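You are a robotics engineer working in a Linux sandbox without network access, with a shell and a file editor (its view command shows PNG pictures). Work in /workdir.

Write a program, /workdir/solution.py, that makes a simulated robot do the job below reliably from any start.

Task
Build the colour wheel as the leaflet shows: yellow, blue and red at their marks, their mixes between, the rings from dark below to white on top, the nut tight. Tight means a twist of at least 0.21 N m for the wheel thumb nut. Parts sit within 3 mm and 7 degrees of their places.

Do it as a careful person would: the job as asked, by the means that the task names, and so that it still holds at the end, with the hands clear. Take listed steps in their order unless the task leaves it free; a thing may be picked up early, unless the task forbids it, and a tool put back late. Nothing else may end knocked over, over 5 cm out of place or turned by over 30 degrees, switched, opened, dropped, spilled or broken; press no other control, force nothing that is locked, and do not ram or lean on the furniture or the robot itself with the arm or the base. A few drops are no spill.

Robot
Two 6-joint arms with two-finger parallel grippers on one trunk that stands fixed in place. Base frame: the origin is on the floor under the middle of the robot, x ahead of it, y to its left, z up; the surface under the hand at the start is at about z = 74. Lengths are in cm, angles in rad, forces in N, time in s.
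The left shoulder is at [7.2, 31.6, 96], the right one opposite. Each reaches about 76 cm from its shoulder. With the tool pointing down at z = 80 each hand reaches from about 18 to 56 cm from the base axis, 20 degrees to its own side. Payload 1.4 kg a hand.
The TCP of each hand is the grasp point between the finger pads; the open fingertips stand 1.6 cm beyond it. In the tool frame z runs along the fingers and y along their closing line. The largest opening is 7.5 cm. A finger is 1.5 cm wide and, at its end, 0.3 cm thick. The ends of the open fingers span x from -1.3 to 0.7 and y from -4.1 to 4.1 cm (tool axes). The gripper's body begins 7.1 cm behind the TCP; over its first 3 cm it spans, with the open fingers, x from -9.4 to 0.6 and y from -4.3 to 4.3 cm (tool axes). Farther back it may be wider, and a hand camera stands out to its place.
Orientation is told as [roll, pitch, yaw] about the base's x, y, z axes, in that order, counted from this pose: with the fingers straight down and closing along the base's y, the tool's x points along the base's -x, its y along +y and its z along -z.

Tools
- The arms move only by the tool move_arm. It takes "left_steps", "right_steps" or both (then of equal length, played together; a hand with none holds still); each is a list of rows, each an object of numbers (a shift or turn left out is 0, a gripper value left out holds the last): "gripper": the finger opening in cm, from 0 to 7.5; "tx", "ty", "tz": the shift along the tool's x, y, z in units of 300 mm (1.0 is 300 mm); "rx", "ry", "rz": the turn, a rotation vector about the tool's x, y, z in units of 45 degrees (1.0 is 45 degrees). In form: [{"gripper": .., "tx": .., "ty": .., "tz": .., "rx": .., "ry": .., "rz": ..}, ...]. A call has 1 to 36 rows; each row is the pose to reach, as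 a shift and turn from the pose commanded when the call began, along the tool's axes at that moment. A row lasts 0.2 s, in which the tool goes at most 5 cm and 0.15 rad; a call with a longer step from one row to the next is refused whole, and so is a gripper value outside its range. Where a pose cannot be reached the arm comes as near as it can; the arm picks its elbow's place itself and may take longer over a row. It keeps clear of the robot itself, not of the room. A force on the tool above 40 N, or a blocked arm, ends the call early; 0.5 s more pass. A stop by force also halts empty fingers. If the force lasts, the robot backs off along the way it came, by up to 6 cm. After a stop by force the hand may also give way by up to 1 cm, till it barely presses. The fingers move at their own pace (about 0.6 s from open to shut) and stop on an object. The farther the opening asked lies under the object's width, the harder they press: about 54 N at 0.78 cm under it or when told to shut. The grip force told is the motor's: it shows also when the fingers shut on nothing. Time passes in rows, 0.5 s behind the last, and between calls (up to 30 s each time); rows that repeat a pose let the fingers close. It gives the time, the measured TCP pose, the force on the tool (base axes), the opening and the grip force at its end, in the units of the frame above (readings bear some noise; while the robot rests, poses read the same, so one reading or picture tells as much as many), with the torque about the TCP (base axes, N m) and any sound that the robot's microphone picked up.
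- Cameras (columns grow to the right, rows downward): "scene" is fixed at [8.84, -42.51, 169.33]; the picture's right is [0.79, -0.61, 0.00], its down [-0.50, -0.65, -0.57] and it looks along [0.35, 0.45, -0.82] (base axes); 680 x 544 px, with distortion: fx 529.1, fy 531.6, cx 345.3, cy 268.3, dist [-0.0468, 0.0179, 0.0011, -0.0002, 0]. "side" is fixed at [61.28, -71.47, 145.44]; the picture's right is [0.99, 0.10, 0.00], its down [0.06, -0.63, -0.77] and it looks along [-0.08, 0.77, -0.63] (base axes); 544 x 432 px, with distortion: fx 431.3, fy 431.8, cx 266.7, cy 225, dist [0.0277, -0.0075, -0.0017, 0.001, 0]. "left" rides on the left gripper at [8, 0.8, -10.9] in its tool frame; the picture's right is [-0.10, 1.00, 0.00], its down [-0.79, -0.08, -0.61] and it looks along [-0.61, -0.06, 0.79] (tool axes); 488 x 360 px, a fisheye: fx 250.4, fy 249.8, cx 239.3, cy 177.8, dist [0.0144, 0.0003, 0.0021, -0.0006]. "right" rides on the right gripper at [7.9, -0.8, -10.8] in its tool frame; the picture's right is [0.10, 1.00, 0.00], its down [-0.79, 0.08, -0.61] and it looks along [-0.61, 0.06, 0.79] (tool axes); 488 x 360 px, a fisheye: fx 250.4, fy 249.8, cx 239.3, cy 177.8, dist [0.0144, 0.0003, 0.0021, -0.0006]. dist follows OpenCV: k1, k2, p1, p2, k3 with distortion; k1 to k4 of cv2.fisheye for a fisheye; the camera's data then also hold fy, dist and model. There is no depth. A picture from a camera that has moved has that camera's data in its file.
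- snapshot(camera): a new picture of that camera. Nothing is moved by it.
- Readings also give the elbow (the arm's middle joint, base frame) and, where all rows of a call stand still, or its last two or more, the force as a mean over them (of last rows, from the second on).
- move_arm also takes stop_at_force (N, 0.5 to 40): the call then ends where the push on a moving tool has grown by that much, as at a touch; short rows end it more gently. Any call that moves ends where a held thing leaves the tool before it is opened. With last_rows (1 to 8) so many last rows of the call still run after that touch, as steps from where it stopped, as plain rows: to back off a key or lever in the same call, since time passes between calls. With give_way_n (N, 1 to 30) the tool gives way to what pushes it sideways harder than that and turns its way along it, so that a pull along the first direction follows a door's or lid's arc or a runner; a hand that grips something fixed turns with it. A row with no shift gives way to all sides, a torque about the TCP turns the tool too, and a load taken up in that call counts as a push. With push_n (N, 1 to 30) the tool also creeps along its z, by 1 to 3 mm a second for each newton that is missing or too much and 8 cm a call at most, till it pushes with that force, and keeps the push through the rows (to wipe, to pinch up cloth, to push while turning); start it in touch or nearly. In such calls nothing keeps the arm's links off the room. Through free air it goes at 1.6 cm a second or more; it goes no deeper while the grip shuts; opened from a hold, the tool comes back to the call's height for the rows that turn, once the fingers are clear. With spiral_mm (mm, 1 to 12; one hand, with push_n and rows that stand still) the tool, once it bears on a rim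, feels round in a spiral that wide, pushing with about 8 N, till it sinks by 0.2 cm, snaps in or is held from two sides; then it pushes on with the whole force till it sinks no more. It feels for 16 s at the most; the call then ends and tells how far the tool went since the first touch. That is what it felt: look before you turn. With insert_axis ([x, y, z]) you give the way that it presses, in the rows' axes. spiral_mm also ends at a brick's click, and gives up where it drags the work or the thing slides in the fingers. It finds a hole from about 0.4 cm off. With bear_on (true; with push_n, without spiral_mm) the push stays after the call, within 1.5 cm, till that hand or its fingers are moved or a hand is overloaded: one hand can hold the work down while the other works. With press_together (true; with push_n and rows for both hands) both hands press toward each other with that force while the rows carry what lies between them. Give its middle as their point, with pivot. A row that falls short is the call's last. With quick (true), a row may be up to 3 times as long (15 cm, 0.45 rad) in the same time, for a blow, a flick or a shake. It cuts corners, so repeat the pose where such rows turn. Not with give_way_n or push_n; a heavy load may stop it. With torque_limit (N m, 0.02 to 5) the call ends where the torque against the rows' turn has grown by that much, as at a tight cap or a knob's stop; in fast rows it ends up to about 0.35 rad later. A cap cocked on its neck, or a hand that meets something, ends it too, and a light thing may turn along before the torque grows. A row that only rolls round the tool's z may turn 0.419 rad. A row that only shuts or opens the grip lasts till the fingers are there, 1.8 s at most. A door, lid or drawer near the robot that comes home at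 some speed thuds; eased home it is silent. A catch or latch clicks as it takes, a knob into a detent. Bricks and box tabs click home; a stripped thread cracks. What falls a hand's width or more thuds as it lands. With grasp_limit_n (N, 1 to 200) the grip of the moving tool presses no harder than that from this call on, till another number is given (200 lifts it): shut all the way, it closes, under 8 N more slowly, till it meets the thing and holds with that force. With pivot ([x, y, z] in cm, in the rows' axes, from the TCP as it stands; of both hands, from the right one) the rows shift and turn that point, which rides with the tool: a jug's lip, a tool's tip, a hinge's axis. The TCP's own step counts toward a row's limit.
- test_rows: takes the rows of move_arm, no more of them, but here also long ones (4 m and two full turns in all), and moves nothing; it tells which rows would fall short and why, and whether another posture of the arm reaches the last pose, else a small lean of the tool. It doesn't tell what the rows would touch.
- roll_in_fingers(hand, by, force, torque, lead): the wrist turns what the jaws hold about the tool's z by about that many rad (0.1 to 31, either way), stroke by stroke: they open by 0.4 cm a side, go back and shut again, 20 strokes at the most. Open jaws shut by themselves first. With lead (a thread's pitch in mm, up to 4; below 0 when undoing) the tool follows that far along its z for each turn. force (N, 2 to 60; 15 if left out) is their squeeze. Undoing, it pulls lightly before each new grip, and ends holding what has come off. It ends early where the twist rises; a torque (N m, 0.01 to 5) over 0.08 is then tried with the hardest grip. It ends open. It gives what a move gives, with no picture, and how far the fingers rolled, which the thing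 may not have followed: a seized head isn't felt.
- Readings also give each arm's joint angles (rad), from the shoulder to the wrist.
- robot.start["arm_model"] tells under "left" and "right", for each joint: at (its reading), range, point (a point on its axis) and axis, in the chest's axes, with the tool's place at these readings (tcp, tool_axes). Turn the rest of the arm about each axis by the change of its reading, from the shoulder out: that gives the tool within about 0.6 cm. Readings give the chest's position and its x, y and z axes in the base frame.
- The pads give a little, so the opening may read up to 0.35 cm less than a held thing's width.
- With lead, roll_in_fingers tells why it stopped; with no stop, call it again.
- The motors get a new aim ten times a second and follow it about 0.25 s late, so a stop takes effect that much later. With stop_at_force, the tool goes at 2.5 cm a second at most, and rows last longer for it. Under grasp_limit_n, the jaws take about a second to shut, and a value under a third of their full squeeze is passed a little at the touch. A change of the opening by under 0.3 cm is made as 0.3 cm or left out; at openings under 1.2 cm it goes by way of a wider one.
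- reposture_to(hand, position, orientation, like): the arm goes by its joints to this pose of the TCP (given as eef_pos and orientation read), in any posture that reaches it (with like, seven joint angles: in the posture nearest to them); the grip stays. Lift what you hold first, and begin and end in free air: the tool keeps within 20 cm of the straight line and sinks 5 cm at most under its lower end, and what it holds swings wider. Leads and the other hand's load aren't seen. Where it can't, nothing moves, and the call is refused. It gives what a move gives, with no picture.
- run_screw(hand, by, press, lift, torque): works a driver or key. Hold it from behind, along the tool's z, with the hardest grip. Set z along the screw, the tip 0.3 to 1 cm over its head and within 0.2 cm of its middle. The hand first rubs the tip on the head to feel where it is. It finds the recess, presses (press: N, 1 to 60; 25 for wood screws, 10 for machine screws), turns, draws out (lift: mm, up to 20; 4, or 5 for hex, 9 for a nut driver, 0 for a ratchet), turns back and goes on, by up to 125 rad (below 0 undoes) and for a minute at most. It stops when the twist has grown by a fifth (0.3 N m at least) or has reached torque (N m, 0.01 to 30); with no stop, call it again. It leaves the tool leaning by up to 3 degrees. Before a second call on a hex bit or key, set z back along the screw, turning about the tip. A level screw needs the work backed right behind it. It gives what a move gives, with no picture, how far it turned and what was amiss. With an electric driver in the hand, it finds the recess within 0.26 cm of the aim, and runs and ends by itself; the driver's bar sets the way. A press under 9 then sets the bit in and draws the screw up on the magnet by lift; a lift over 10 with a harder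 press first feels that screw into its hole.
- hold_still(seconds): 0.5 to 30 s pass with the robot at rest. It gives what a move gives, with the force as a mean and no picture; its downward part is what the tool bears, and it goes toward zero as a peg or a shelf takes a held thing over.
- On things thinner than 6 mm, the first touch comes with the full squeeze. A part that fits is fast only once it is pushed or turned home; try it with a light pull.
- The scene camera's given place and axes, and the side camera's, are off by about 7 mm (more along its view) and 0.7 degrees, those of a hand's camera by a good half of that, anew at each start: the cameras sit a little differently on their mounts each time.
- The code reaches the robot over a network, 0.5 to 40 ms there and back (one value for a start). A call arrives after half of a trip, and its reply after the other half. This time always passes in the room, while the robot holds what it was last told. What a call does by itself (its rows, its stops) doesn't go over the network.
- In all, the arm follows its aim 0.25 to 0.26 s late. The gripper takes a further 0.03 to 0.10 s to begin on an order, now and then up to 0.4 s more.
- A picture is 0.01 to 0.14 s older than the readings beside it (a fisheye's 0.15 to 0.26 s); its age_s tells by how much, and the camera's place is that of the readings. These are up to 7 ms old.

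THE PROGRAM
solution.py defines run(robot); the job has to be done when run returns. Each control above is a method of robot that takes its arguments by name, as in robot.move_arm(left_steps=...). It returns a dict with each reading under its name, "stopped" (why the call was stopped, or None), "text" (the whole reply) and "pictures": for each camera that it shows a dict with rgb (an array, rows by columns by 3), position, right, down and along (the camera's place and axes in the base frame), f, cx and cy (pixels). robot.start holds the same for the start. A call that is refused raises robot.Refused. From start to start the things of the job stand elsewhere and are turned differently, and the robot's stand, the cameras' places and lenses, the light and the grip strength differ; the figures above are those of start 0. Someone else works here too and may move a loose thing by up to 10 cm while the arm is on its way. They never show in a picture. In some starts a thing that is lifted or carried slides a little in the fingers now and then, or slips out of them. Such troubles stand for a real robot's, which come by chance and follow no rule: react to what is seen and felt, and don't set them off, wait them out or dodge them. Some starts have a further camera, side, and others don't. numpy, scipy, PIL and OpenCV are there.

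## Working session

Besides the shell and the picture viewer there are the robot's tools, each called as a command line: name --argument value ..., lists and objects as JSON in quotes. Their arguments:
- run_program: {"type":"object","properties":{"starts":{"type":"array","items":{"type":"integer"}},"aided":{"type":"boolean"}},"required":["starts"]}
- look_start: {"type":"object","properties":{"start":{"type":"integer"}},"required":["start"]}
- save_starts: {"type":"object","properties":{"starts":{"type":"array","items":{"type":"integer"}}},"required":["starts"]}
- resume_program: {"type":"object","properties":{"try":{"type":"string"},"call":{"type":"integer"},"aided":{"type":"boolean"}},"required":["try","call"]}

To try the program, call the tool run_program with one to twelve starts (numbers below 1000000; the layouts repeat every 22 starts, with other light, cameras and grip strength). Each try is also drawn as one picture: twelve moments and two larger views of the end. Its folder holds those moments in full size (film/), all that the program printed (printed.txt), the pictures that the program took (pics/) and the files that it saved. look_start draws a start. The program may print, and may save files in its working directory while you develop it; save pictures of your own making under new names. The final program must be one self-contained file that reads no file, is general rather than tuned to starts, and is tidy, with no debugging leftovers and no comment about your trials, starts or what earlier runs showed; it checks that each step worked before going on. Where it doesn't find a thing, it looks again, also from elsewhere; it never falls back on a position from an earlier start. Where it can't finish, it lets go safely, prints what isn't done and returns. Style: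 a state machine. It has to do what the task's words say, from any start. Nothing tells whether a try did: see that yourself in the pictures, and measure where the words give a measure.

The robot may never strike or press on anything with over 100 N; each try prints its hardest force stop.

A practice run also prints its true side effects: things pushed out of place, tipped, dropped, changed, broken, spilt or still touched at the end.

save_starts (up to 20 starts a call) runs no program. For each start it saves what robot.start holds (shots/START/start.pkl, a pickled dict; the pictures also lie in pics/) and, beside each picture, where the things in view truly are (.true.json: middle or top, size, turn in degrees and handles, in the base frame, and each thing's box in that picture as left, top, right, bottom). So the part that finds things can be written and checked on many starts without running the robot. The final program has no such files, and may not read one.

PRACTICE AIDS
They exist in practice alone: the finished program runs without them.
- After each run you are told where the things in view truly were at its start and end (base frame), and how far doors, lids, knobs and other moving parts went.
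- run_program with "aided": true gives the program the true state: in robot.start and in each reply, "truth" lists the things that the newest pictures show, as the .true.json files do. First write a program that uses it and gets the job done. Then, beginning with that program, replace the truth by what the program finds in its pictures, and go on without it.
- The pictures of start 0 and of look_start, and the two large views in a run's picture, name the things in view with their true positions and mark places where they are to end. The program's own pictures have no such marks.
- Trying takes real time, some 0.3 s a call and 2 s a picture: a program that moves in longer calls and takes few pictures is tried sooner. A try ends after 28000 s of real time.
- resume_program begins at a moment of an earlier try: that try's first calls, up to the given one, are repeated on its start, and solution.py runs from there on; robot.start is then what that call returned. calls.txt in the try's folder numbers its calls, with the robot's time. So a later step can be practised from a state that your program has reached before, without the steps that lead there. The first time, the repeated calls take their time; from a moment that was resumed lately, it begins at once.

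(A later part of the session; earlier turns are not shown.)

View /workdir/v/leaf.png

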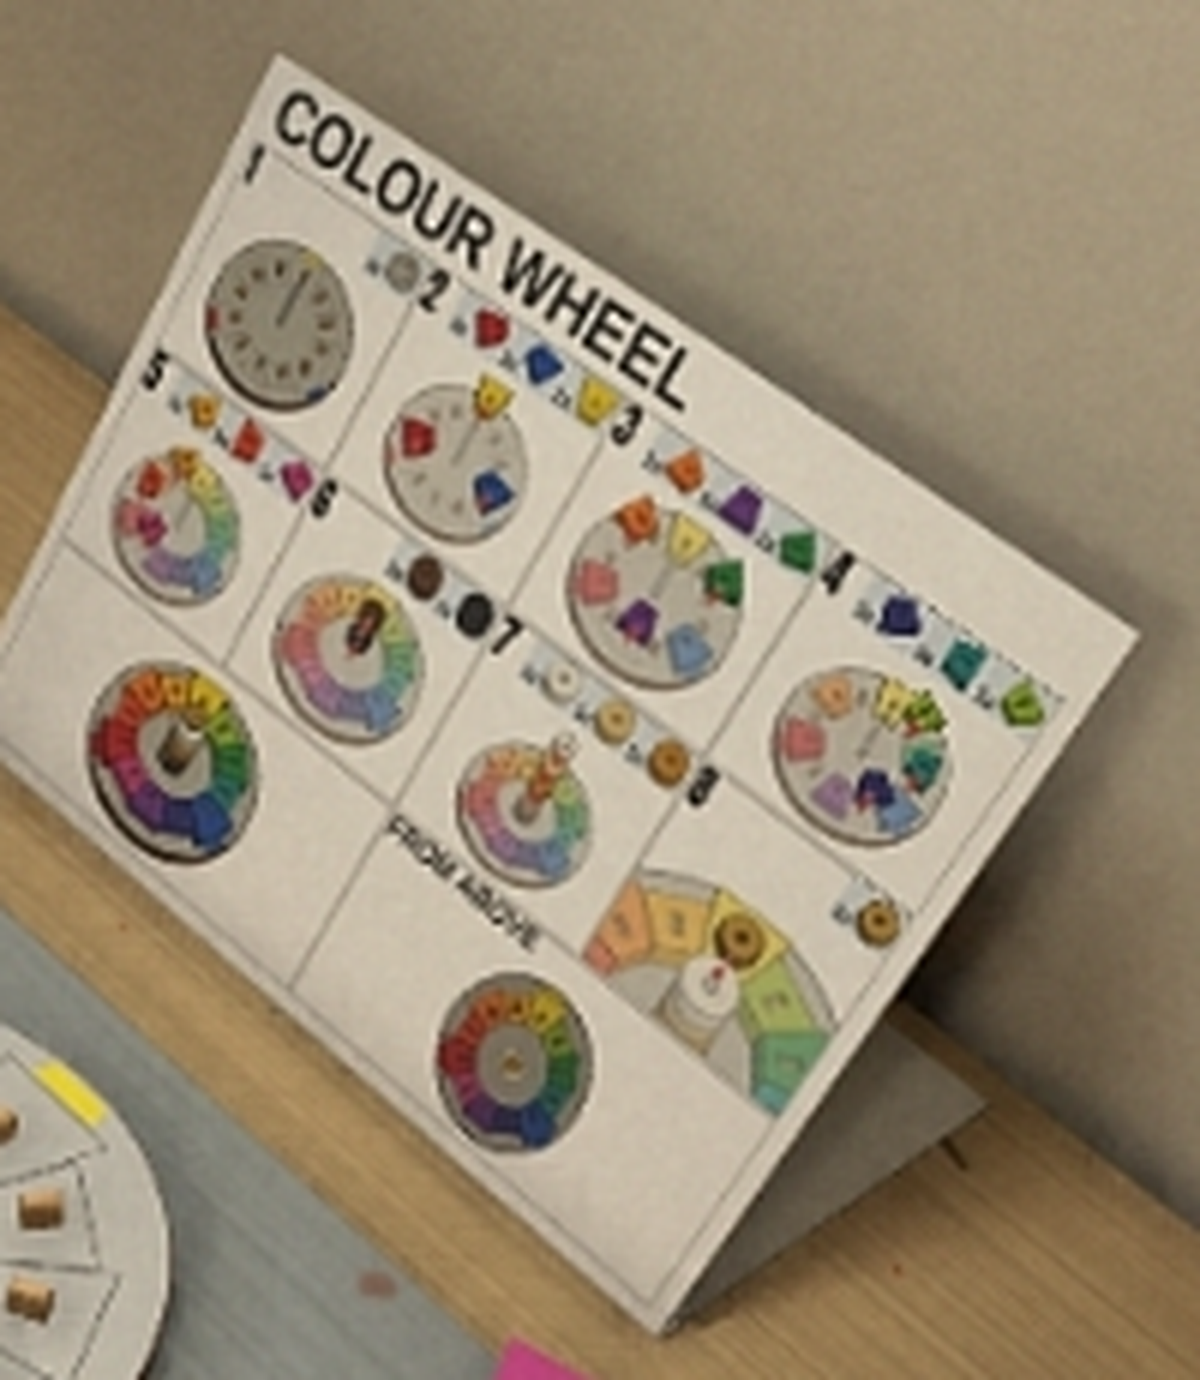

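View /workdir/v/tab.png

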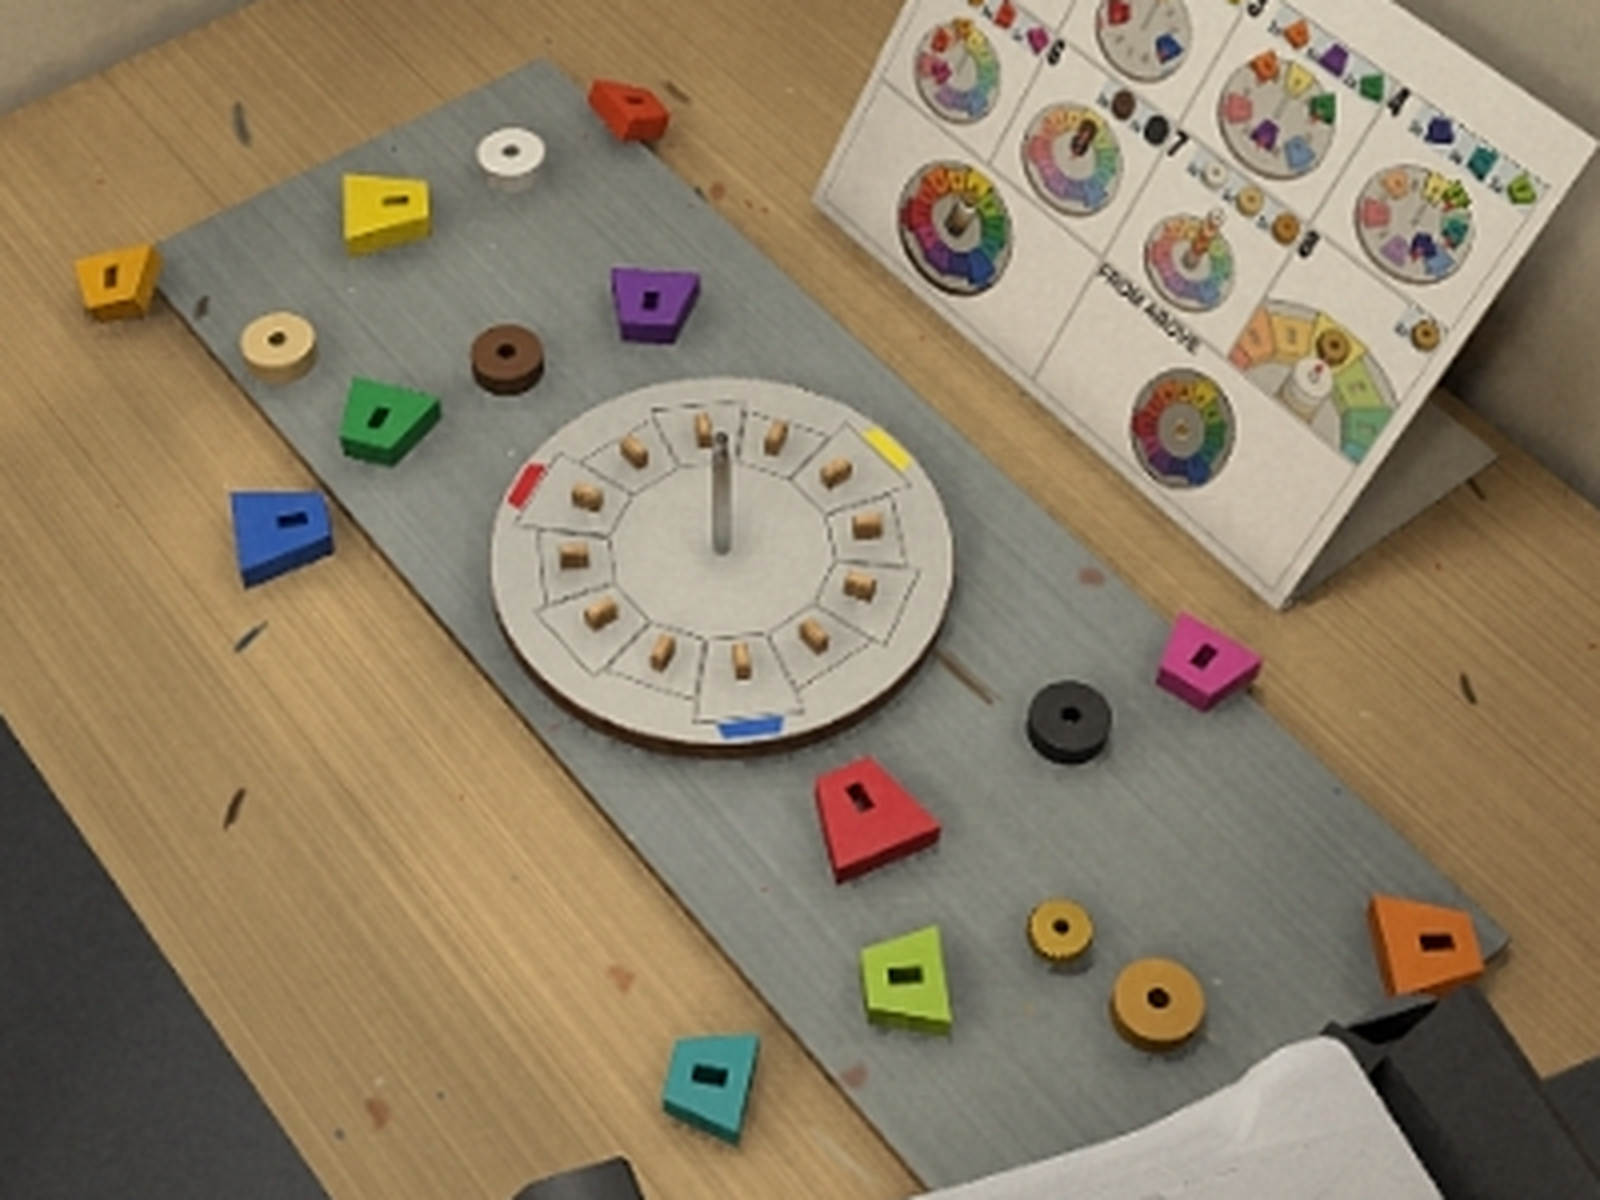

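```bash
cd /workdir; python3 -c "
from PIL import Image
for k in range(4):
    W=Image.new('RGB',(680*3,544*2))
    for i in range(6):
        s=k*6+i
        if s>19: break
        W.paste(Image.open(f'shots/{s}/pics/000_scene.png'),(680*(i%3),544*(i//3)))
    W.save(f'v/m{k}.png')
import pickle
for s in range(20):
    S=pickle.load(open(f'shots/{s}/start.pkl','rb'))
    p=S['pictures']
    print(s,list(p),p['scene']['position'],p['scene']['along'],p['scene']['f'],p['scene']['rgb'].shape,p['left']['f'],p['left']['rgb'].shape,p['left']['model'],S['left_eef_pos'],S['right_eef_pos'],S['chest position'])
"
```

```text
0 ['scene', 'right', 'left', 'side'] [  8.84 -42.51 169.33] [ 0.3478  0.4507 -0.8221] 529.1 (544, 680, 3) 250.4 (360, 488, 3) fisheye [18.75, 53.02, 102.49] [30.52, -37.54, 96.83] [-0.01, -0.01, 95.99]
1 ['scene', 'right', 'left', 'side'] [ 75.11 -78.53 142.44] [-0.3262  0.6838 -0.6527] 507.2 (544, 680, 3) 250.4 (360, 488, 3) fisheye [26.08, 46.2, 100.35] [26.57, -46.26, 96.72] [-0.01, 0.01, 96.0]
2 ['scene', 'right', 'left', 'side'] [ 30.1  -59.15 173.55] [ 0.1248  0.4793 -0.8687] 511.8 (544, 680, 3) 250.4 (360, 488, 3) fisheye [26.23, 46.28, 96.81] [26.73, -46.78, 97.4] [-0.02, 0.01, 95.99]
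3 ['scene', 'right', 'left', 'side'] [ 69.92 -72.55 148.36] [-0.2156  0.7109 -0.6694] 506.0 (544, 680, 3) 250.4 (360, 488, 3) fisheye [23.64, 48.68, 96.66] [27.75, -43.28, 96.79] [0.0, 0.01, 96.02]
4 ['scene', 'right', 'left', 'side'] [ 58.88 -76.75 143.45] [-0.0734  0.7724 -0.6309] 531.9 (544, 680, 3) 250.4 (360, 488, 3) fisheye [24.11, 49.1, 96.86] [27.82, -43.57, 96.83] [0.0, 0.01, 95.98]
5 ['scene', 'right', 'left', 'side'] [ 68.65 -89.96 181.89] [-0.1498  0.6811 -0.7167] 671.8 (544, 680, 3) 250.4 (360, 488, 3) fisheye [34.53, 19.79, 97.12] [29.24, -42.04, 101.57] [0.01, -0.01, 96.0]
6 ['scene', 'right', 'left', 'side'] [ 82.88 -63.17 156.42] [-0.308   0.6078 -0.732 ] 507.7 (544, 680, 3) 250.4 (360, 488, 3) fisheye [23.96, 48.55, 102.26] [27.56, -43.86, 96.84] [-0.0, -0.01, 96.01]
7 ['scene', 'right', 'left', 'side'] [ 53.87 -74.75 154.15] [-0.0021  0.6993 -0.7149] 491.2 (544, 680, 3) 250.4 (360, 488, 3) fisheye [25.3, 46.88, 96.88] [26.87, -45.19, 96.87] [0.01, 0.01, 95.98]
8 ['scene', 'right', 'left', 'side'] [ 85.64  56.21 170.89] [-0.3756 -0.3782 -0.8461] 563.4 (544, 680, 3) 250.4 (360, 488, 3) fisheye [32.46, 22.9, 97.0] [28.54, -42.08, 99.92] [0.01, 0.01, 96.0]
9 ['scene', 'right', 'left', 'side'] [ 46.35 -62.99 159.13] [-0.0479  0.6669 -0.7436] 495.7 (544, 680, 3) 250.4 (360, 488, 3) fisheye [21.32, 51.41, 101.73] [29.56, -39.74, 96.91] [0.0, 0.01, 96.0]
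10 ['scene', 'right', 'left', 'side'] [ 56.76 -58.24 175.9 ] [-0.0716  0.506  -0.8596] 494.4 (544, 680, 3) 250.4 (360, 488, 3) fisheye [25.03, 48.03, 100.73] [27.42, -44.67, 101.6] [0.01, 0.0, 95.99]
11 ['scene', 'right', 'left', 'side'] [ 73.43 -58.31 161.39] [-0.231   0.5984 -0.7672] 491.8 (544, 680, 3) 250.4 (360, 488, 3) fisheye [32.48, 22.55, 97.08] [28.66, -42.29, 96.71] [0.0, -0.01, 95.99]
12 ['scene', 'right', 'left', 'side'] [ 77.29 -70.14 150.82] [-0.2866  0.6882 -0.6665] 574.1 (544, 680, 3) 250.4 (360, 488, 3) fisheye [21.11, 51.35, 96.75] [29.39, -40.17, 99.94] [0.0, 0.01, 96.0]
13 ['scene', 'right', 'left', 'side'] [ 60.42 -98.2  171.83] [-0.0655  0.7787 -0.6239] 696.4 (544, 680, 3) 250.4 (360, 488, 3) fisheye [19.85, 52.4, 96.73] [30.16, -38.67, 96.86] [0.01, -0.01, 95.99]
14 ['scene', 'right', 'left', 'side'] [-10.47 -83.16 232.07] [ 0.3083  0.4442 -0.8412] 696.4 (544, 680, 3) 250.4 (360, 488, 3) fisheye [27.44, 44.05, 96.73] [29.01, -16.43, 100.37] [0.01, -0.01, 95.99]
15 ['scene', 'right', 'left', 'side'] [  46.47 -112.17  221.9 ] [ 0.014   0.6163 -0.7874] 696.4 (544, 680, 3) 250.4 (360, 488, 3) fisheye [26.21, 45.78, 96.85] [25.82, -46.61, 101.09] [-0.0, -0.02, 96.02]
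16 ['scene', 'right', 'left', 'side'] [ 67.6  -79.   152.79] [-0.1606  0.6822 -0.7133] 471.0 (544, 680, 3) 250.4 (360, 488, 3) fisheye [26.31, 46.31, 96.72] [34.72, -19.46, 97.11] [0.0, 0.0, 95.98]
17 ['scene', 'right', 'left', 'side'] [ 84.17 -66.49 146.93] [-0.3268  0.701  -0.6338] 553.2 (544, 680, 3) 250.4 (360, 488, 3) fisheye [35.45, 29.58, 97.05] [29.24, -40.61, 96.84] [0.0, 0.0, 95.99]
18 ['scene', 'right', 'left', 'side'] [ 12.18 -42.54 170.72] [ 0.3015  0.4286 -0.8517] 479.4 (544, 680, 3) 250.4 (360, 488, 3) fisheye [23.36, 49.18, 100.7] [28.58, -42.75, 96.91] [-0.01, 0.01, 95.99]
19 ['scene', 'right', 'left', 'side'] [ 28.45 -60.96 168.39] [ 0.1799  0.4997 -0.8473] 456.1 (544, 680, 3) 250.4 (360, 488, 3) fisheye [26.88, 45.21, 96.93] [25.83, -47.59, 97.34] [0.01, 0.01, 96.0]
```

View /workdir/v/m0.png

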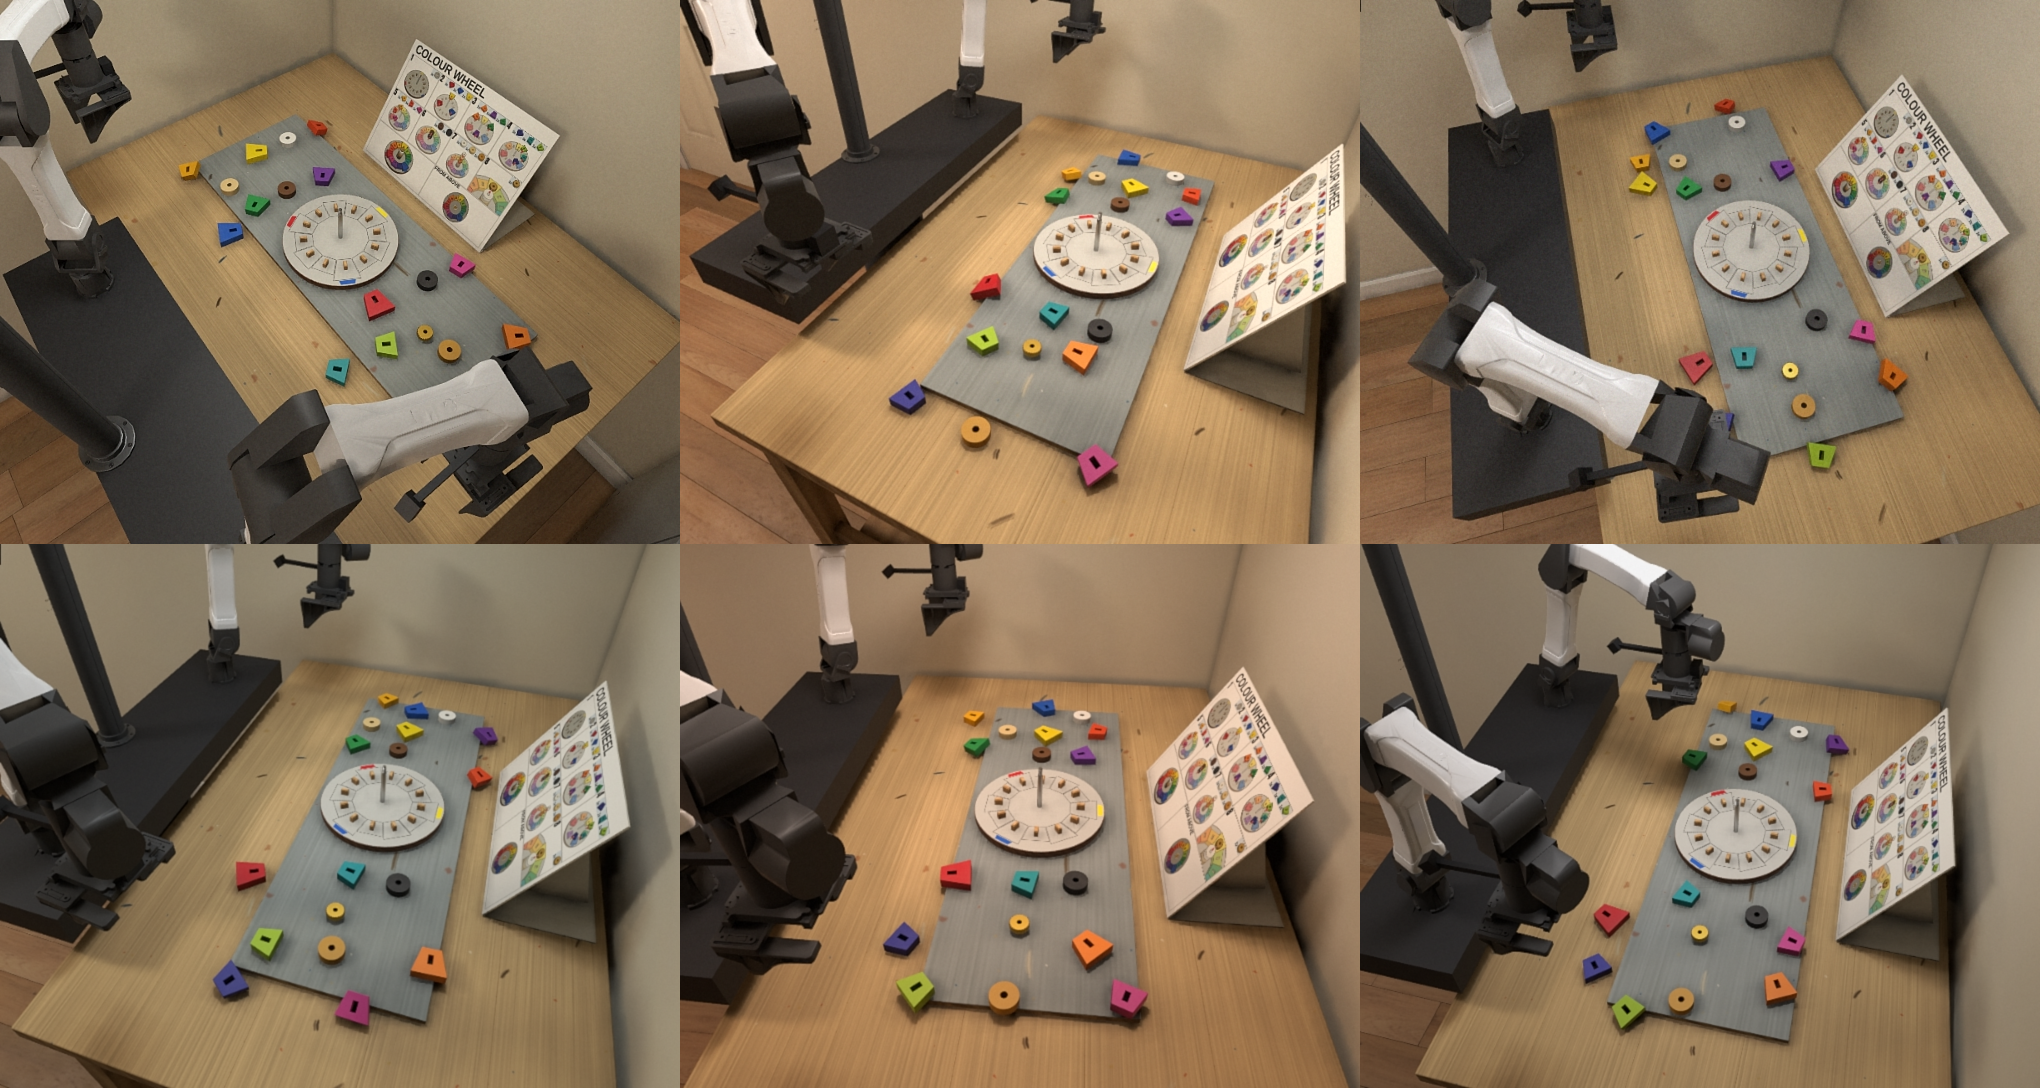

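View /workdir/v/m1.png

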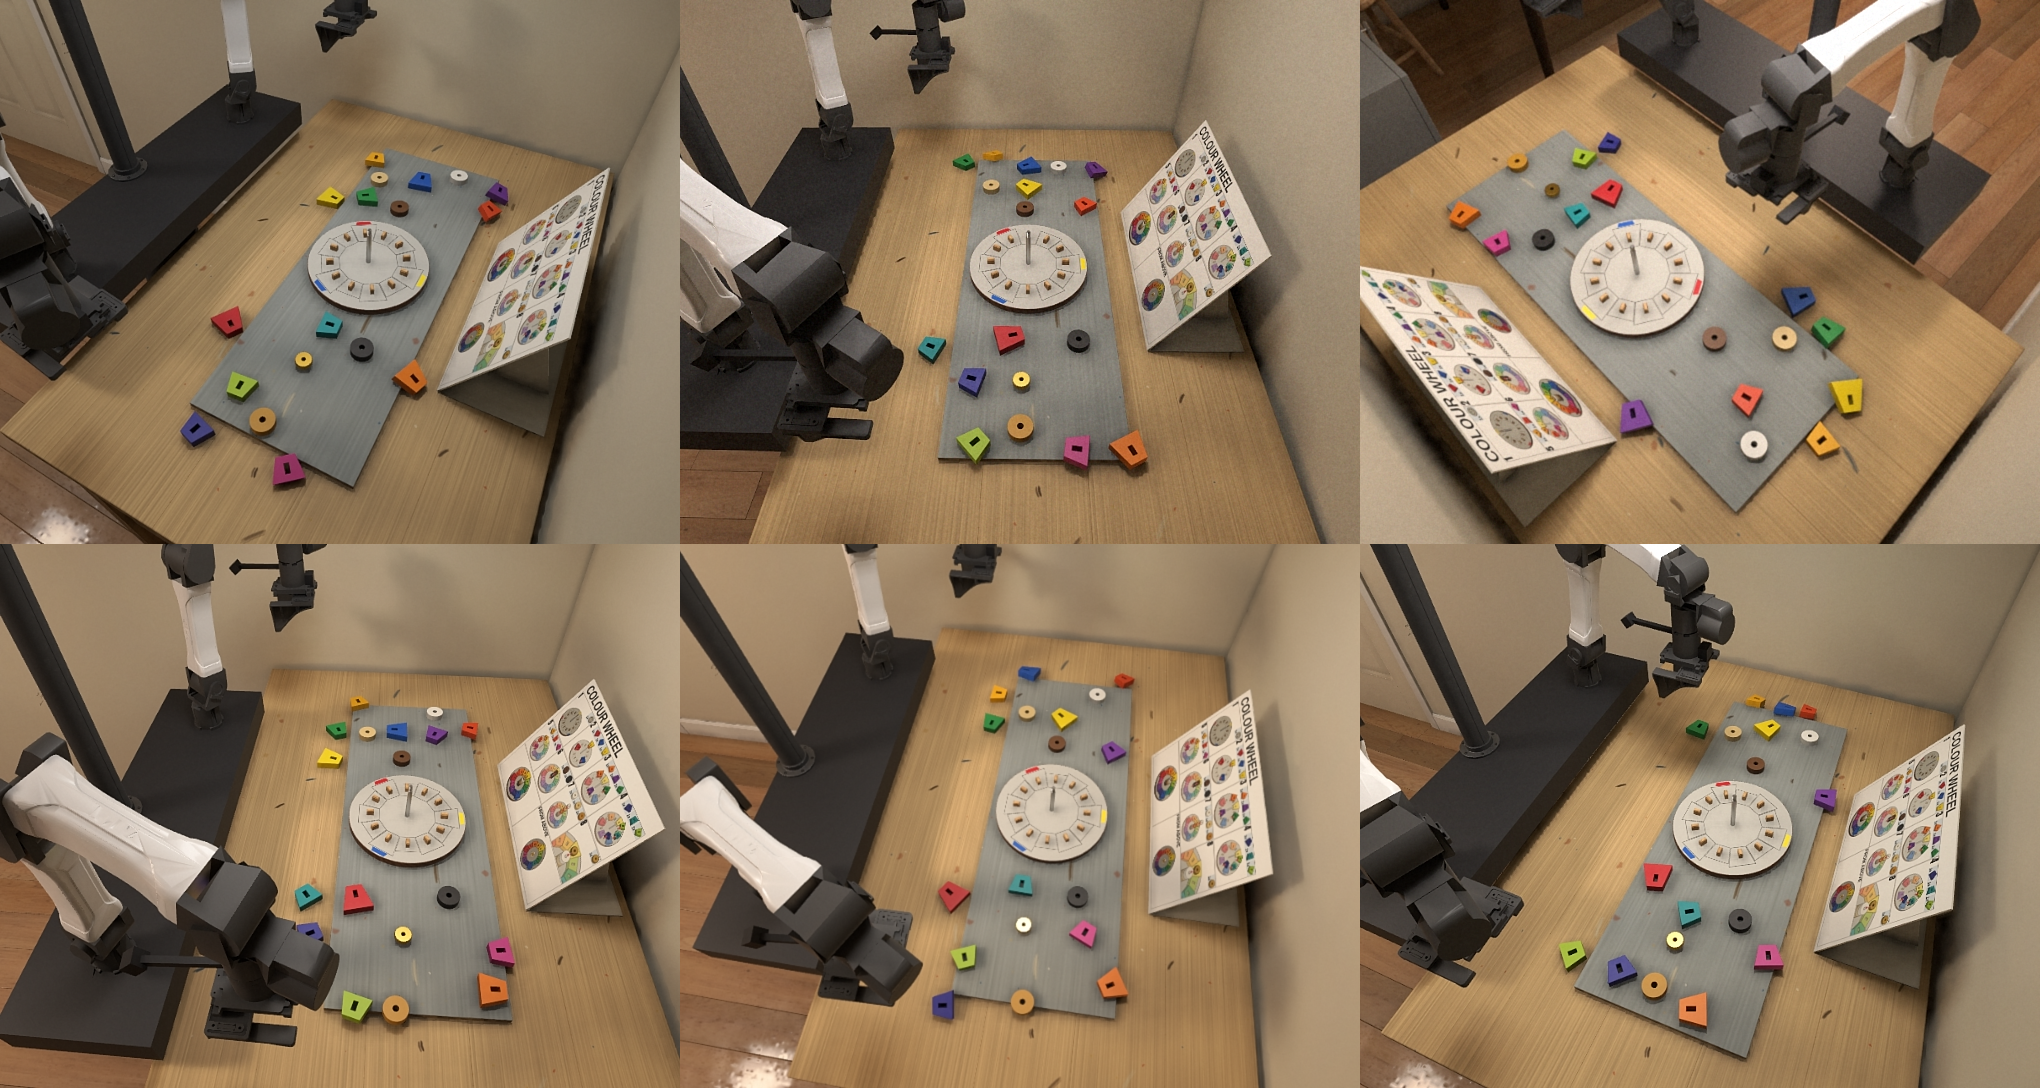

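```bash
mkdir -p /workdir/dev; cd /workdir/dev; cat > kin0.py <<'E'
import pickle,numpy as np
from scipy.spatial.transform import Rotation as Rot
np.set_printoptions(precision=3,suppress=True,linewidth=150)
def fkall(m,q):
    R=np.eye(3);t=np.zeros(3);P=[];A=[]
    for i in range(7):
        p=np.array(m['point'][i]);a=np.array(m['axis'][i],float)
        P.append(R@p+t);A.append(R@a)
        if not a.any(): continue
        Ri=Rot.from_rotvec(a/np.linalg.norm(a)*(q[i]-m['at'][i])).as_matrix()
        t=t+R@(p-Ri@p);R=R@Ri
    return np.array(P),np.array(A),R@np.array(m['tcp'])+t,R@np.array(m['tool_axes']).T
for s in (0,5,14):
  S=pickle.load(open(f'../shots/{s}/start.pkl','rb'))
  for h in ('left','right'):
    m=S['arm_model'][h]
    P,A,t,R=fkall(m,[0,0,0,np.pi/2,np.pi/2,np.pi/2,0])
    print(s,h);print(np.c_[P,A]);print(t,R.T.ravel())
    p=S['pictures'][h]
    Rt=Rot.from_euler('xyz',S[h+'_orientation']).as_matrix()@np.diag([-1,1,-1])
    print('cam',Rt.T@(p['position']-np.array(S[h+'_eef_pos'])),Rt.T@p['right'],Rt.T@p['down'],Rt.T@p['along'],p['f'],p['fy'],p['cx'],p['cy'],p['dist'])
E
python3 kin0.py
```

```text
0 left
[[ 6.    30.    -4.09   0.     0.    -1.   ]
 [ 8.006 29.997  0.     0.     1.     0.   ]
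 [ 8.006 29.997  0.     0.     0.     0.   ]
 [ 8.002 29.995 26.401  0.     1.    -0.   ]
 [32.5   30.002 32.4    0.     1.    -0.   ]
 [36.444 30.002 24.996  1.    -0.    -0.   ]
 [32.498 30.004 21.47   0.     0.     1.   ]]
[28.098 30.002  8.369] [-1. -0.  0. -0.  1. -0. -0. -0. -1.]
cam [  7.908   0.856 -10.95 ] [-0.098  0.995  0.001] [-0.787 -0.077 -0.613] [-0.609 -0.061  0.79 ] 250.4 249.8 239.3 177.8 [ 0.014  0.     0.002 -0.001]
0 right
[[  6.    -30.     -4.09    0.      0.      1.   ]
 [  8.001 -30.      0.     -0.      1.      0.   ]
 [  8.001 -30.      0.      0.      0.      0.   ]
 [  7.998 -30.001  26.4    -0.      1.      0.   ]
 [ 32.503 -29.991  32.402  -0.      1.      0.   ]
 [ 36.455 -29.996  24.994  -1.     -0.      0.   ]
 [ 32.495 -29.998  21.465  -0.      0.     -1.   ]]
[ 28.094 -29.993   8.37 ] [-1. -0.  0. -0.  1.  0. -0.  0. -1.]
cam [  7.917  -0.828 -10.85 ] [0.098 0.995 0.   ] [-0.786  0.078 -0.613] [-0.61  0.06  0.79] 250.4 249.8 239.3 177.8 [ 0.014  0.     0.002 -0.001]
5 left
[[ 6.    30.    -4.09   0.     0.    -1.   ]
 [ 8.002 30.002  0.    -0.     1.     0.   ]
 [ 8.002 30.002  0.     0.     0.     0.   ]
 [ 8.001 30.002 26.395 -0.     1.    -0.   ]
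 [32.502 30.003 32.403 -0.     1.    -0.   ]
 [36.452 30.003 25.005  1.     0.     0.   ]
 [32.5   30.001 21.472 -0.     0.     1.   ]]
[28.103 29.999  8.373] [-1. -0. -0.  0.  1. -0.  0. -0. -1.]
cam [  8.13    0.846 -10.975] [-0.097  0.995  0.001] [-0.787 -0.076 -0.612] [-0.609 -0.06   0.79 ] 250.4 249.8 239.3 177.8 [ 0.014  0.     0.002 -0.001]
5 right
[[  6.    -30.     -4.09    0.      0.      1.   ]
 [  7.998 -29.999   0.      0.      1.      0.   ]
 [  7.998 -29.999   0.      0.      0.      0.   ]
 [  7.996 -29.997  26.401   0.      1.     -0.   ]
 [ 32.501 -30.     32.406   0.      1.      0.   ]
 [ 36.451 -29.997  25.003  -1.      0.     -0.   ]
 [ 32.497 -30.002  21.475   0.     -0.     -1.   ]]
[ 28.105 -29.999   8.373] [-1.  0. -0.  0.  1. -0.  0. -0. -1.]
cam [  8.006  -0.729 -10.96 ] [0.1   0.995 0.002] [-0.785  0.08  -0.614] [-0.611  0.06   0.789] 250.4 249.8 239.3 177.8 [ 0.014  0.     0.002 -0.001]
14 left
[[ 6.    30.    -4.09   0.     0.    -1.   ]
 [ 8.004 29.997  0.    -0.     1.     0.   ]
 [ 8.004 29.997  0.     0.     0.     0.   ]
 [ 8.003 29.999 26.403 -0.     1.    -0.   ]
 [32.501 29.999 32.399 -0.     1.    -0.   ]
 [36.45  30.001 24.998  1.     0.    -0.   ]
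 [32.501 30.001 21.474 -0.     0.     1.   ]]
[28.098 30.003  8.367] [-1. -0. -0. -0.  1. -0.  0. -0. -1.]
cam [  7.892   0.717 -10.954] [-0.097  0.995  0.001] [-0.787 -0.076 -0.613] [-0.61 -0.06  0.79] 250.4 249.8 239.3 177.8 [ 0.014  0.     0.002 -0.001]
14 right
[[  6.    -30.     -4.09    0.      0.      1.   ]
 [  8.004 -29.997  -0.      0.      1.      0.   ]
 [  8.004 -29.997  -0.      0.      0.      0.   ]
 [  7.999 -29.999  26.4     0.      1.     -0.   ]
 [ 32.497 -29.998  32.402   0.      1.     -0.   ]
 [ 36.449 -30.     25.     -1.      0.     -0.   ]
 [ 32.503 -30.002  21.47    0.      0.     -1.   ]]
[ 28.1   -29.998   8.37 ] [-1.  0. -0.  0.  1.  0.  0.  0. -1.]
cam [  8.045  -0.839 -10.988] [0.097 0.995 0.   ] [-0.787  0.077 -0.612] [-0.609  0.059  0.791] 250.4 249.8 239.3 177.8 [ 0.014  0.     0.002 -0.001]
```

```bash
cd /workdir; python3 -c "
from PIL import Image
W=Image.new('RGB',(488*4,360*4))
for i,(s,c) in enumerate([(5,'left'),(14,'right'),(8,'left'),(16,'right')]):
    W.paste(Image.open(f'shots/{s}/pics/000_{c}.png').resize((976,720),Image.LANCZOS),(976*(i%2),720*(i//2)))
W.save('v/a.png')
"
```

```text
(no output)
```

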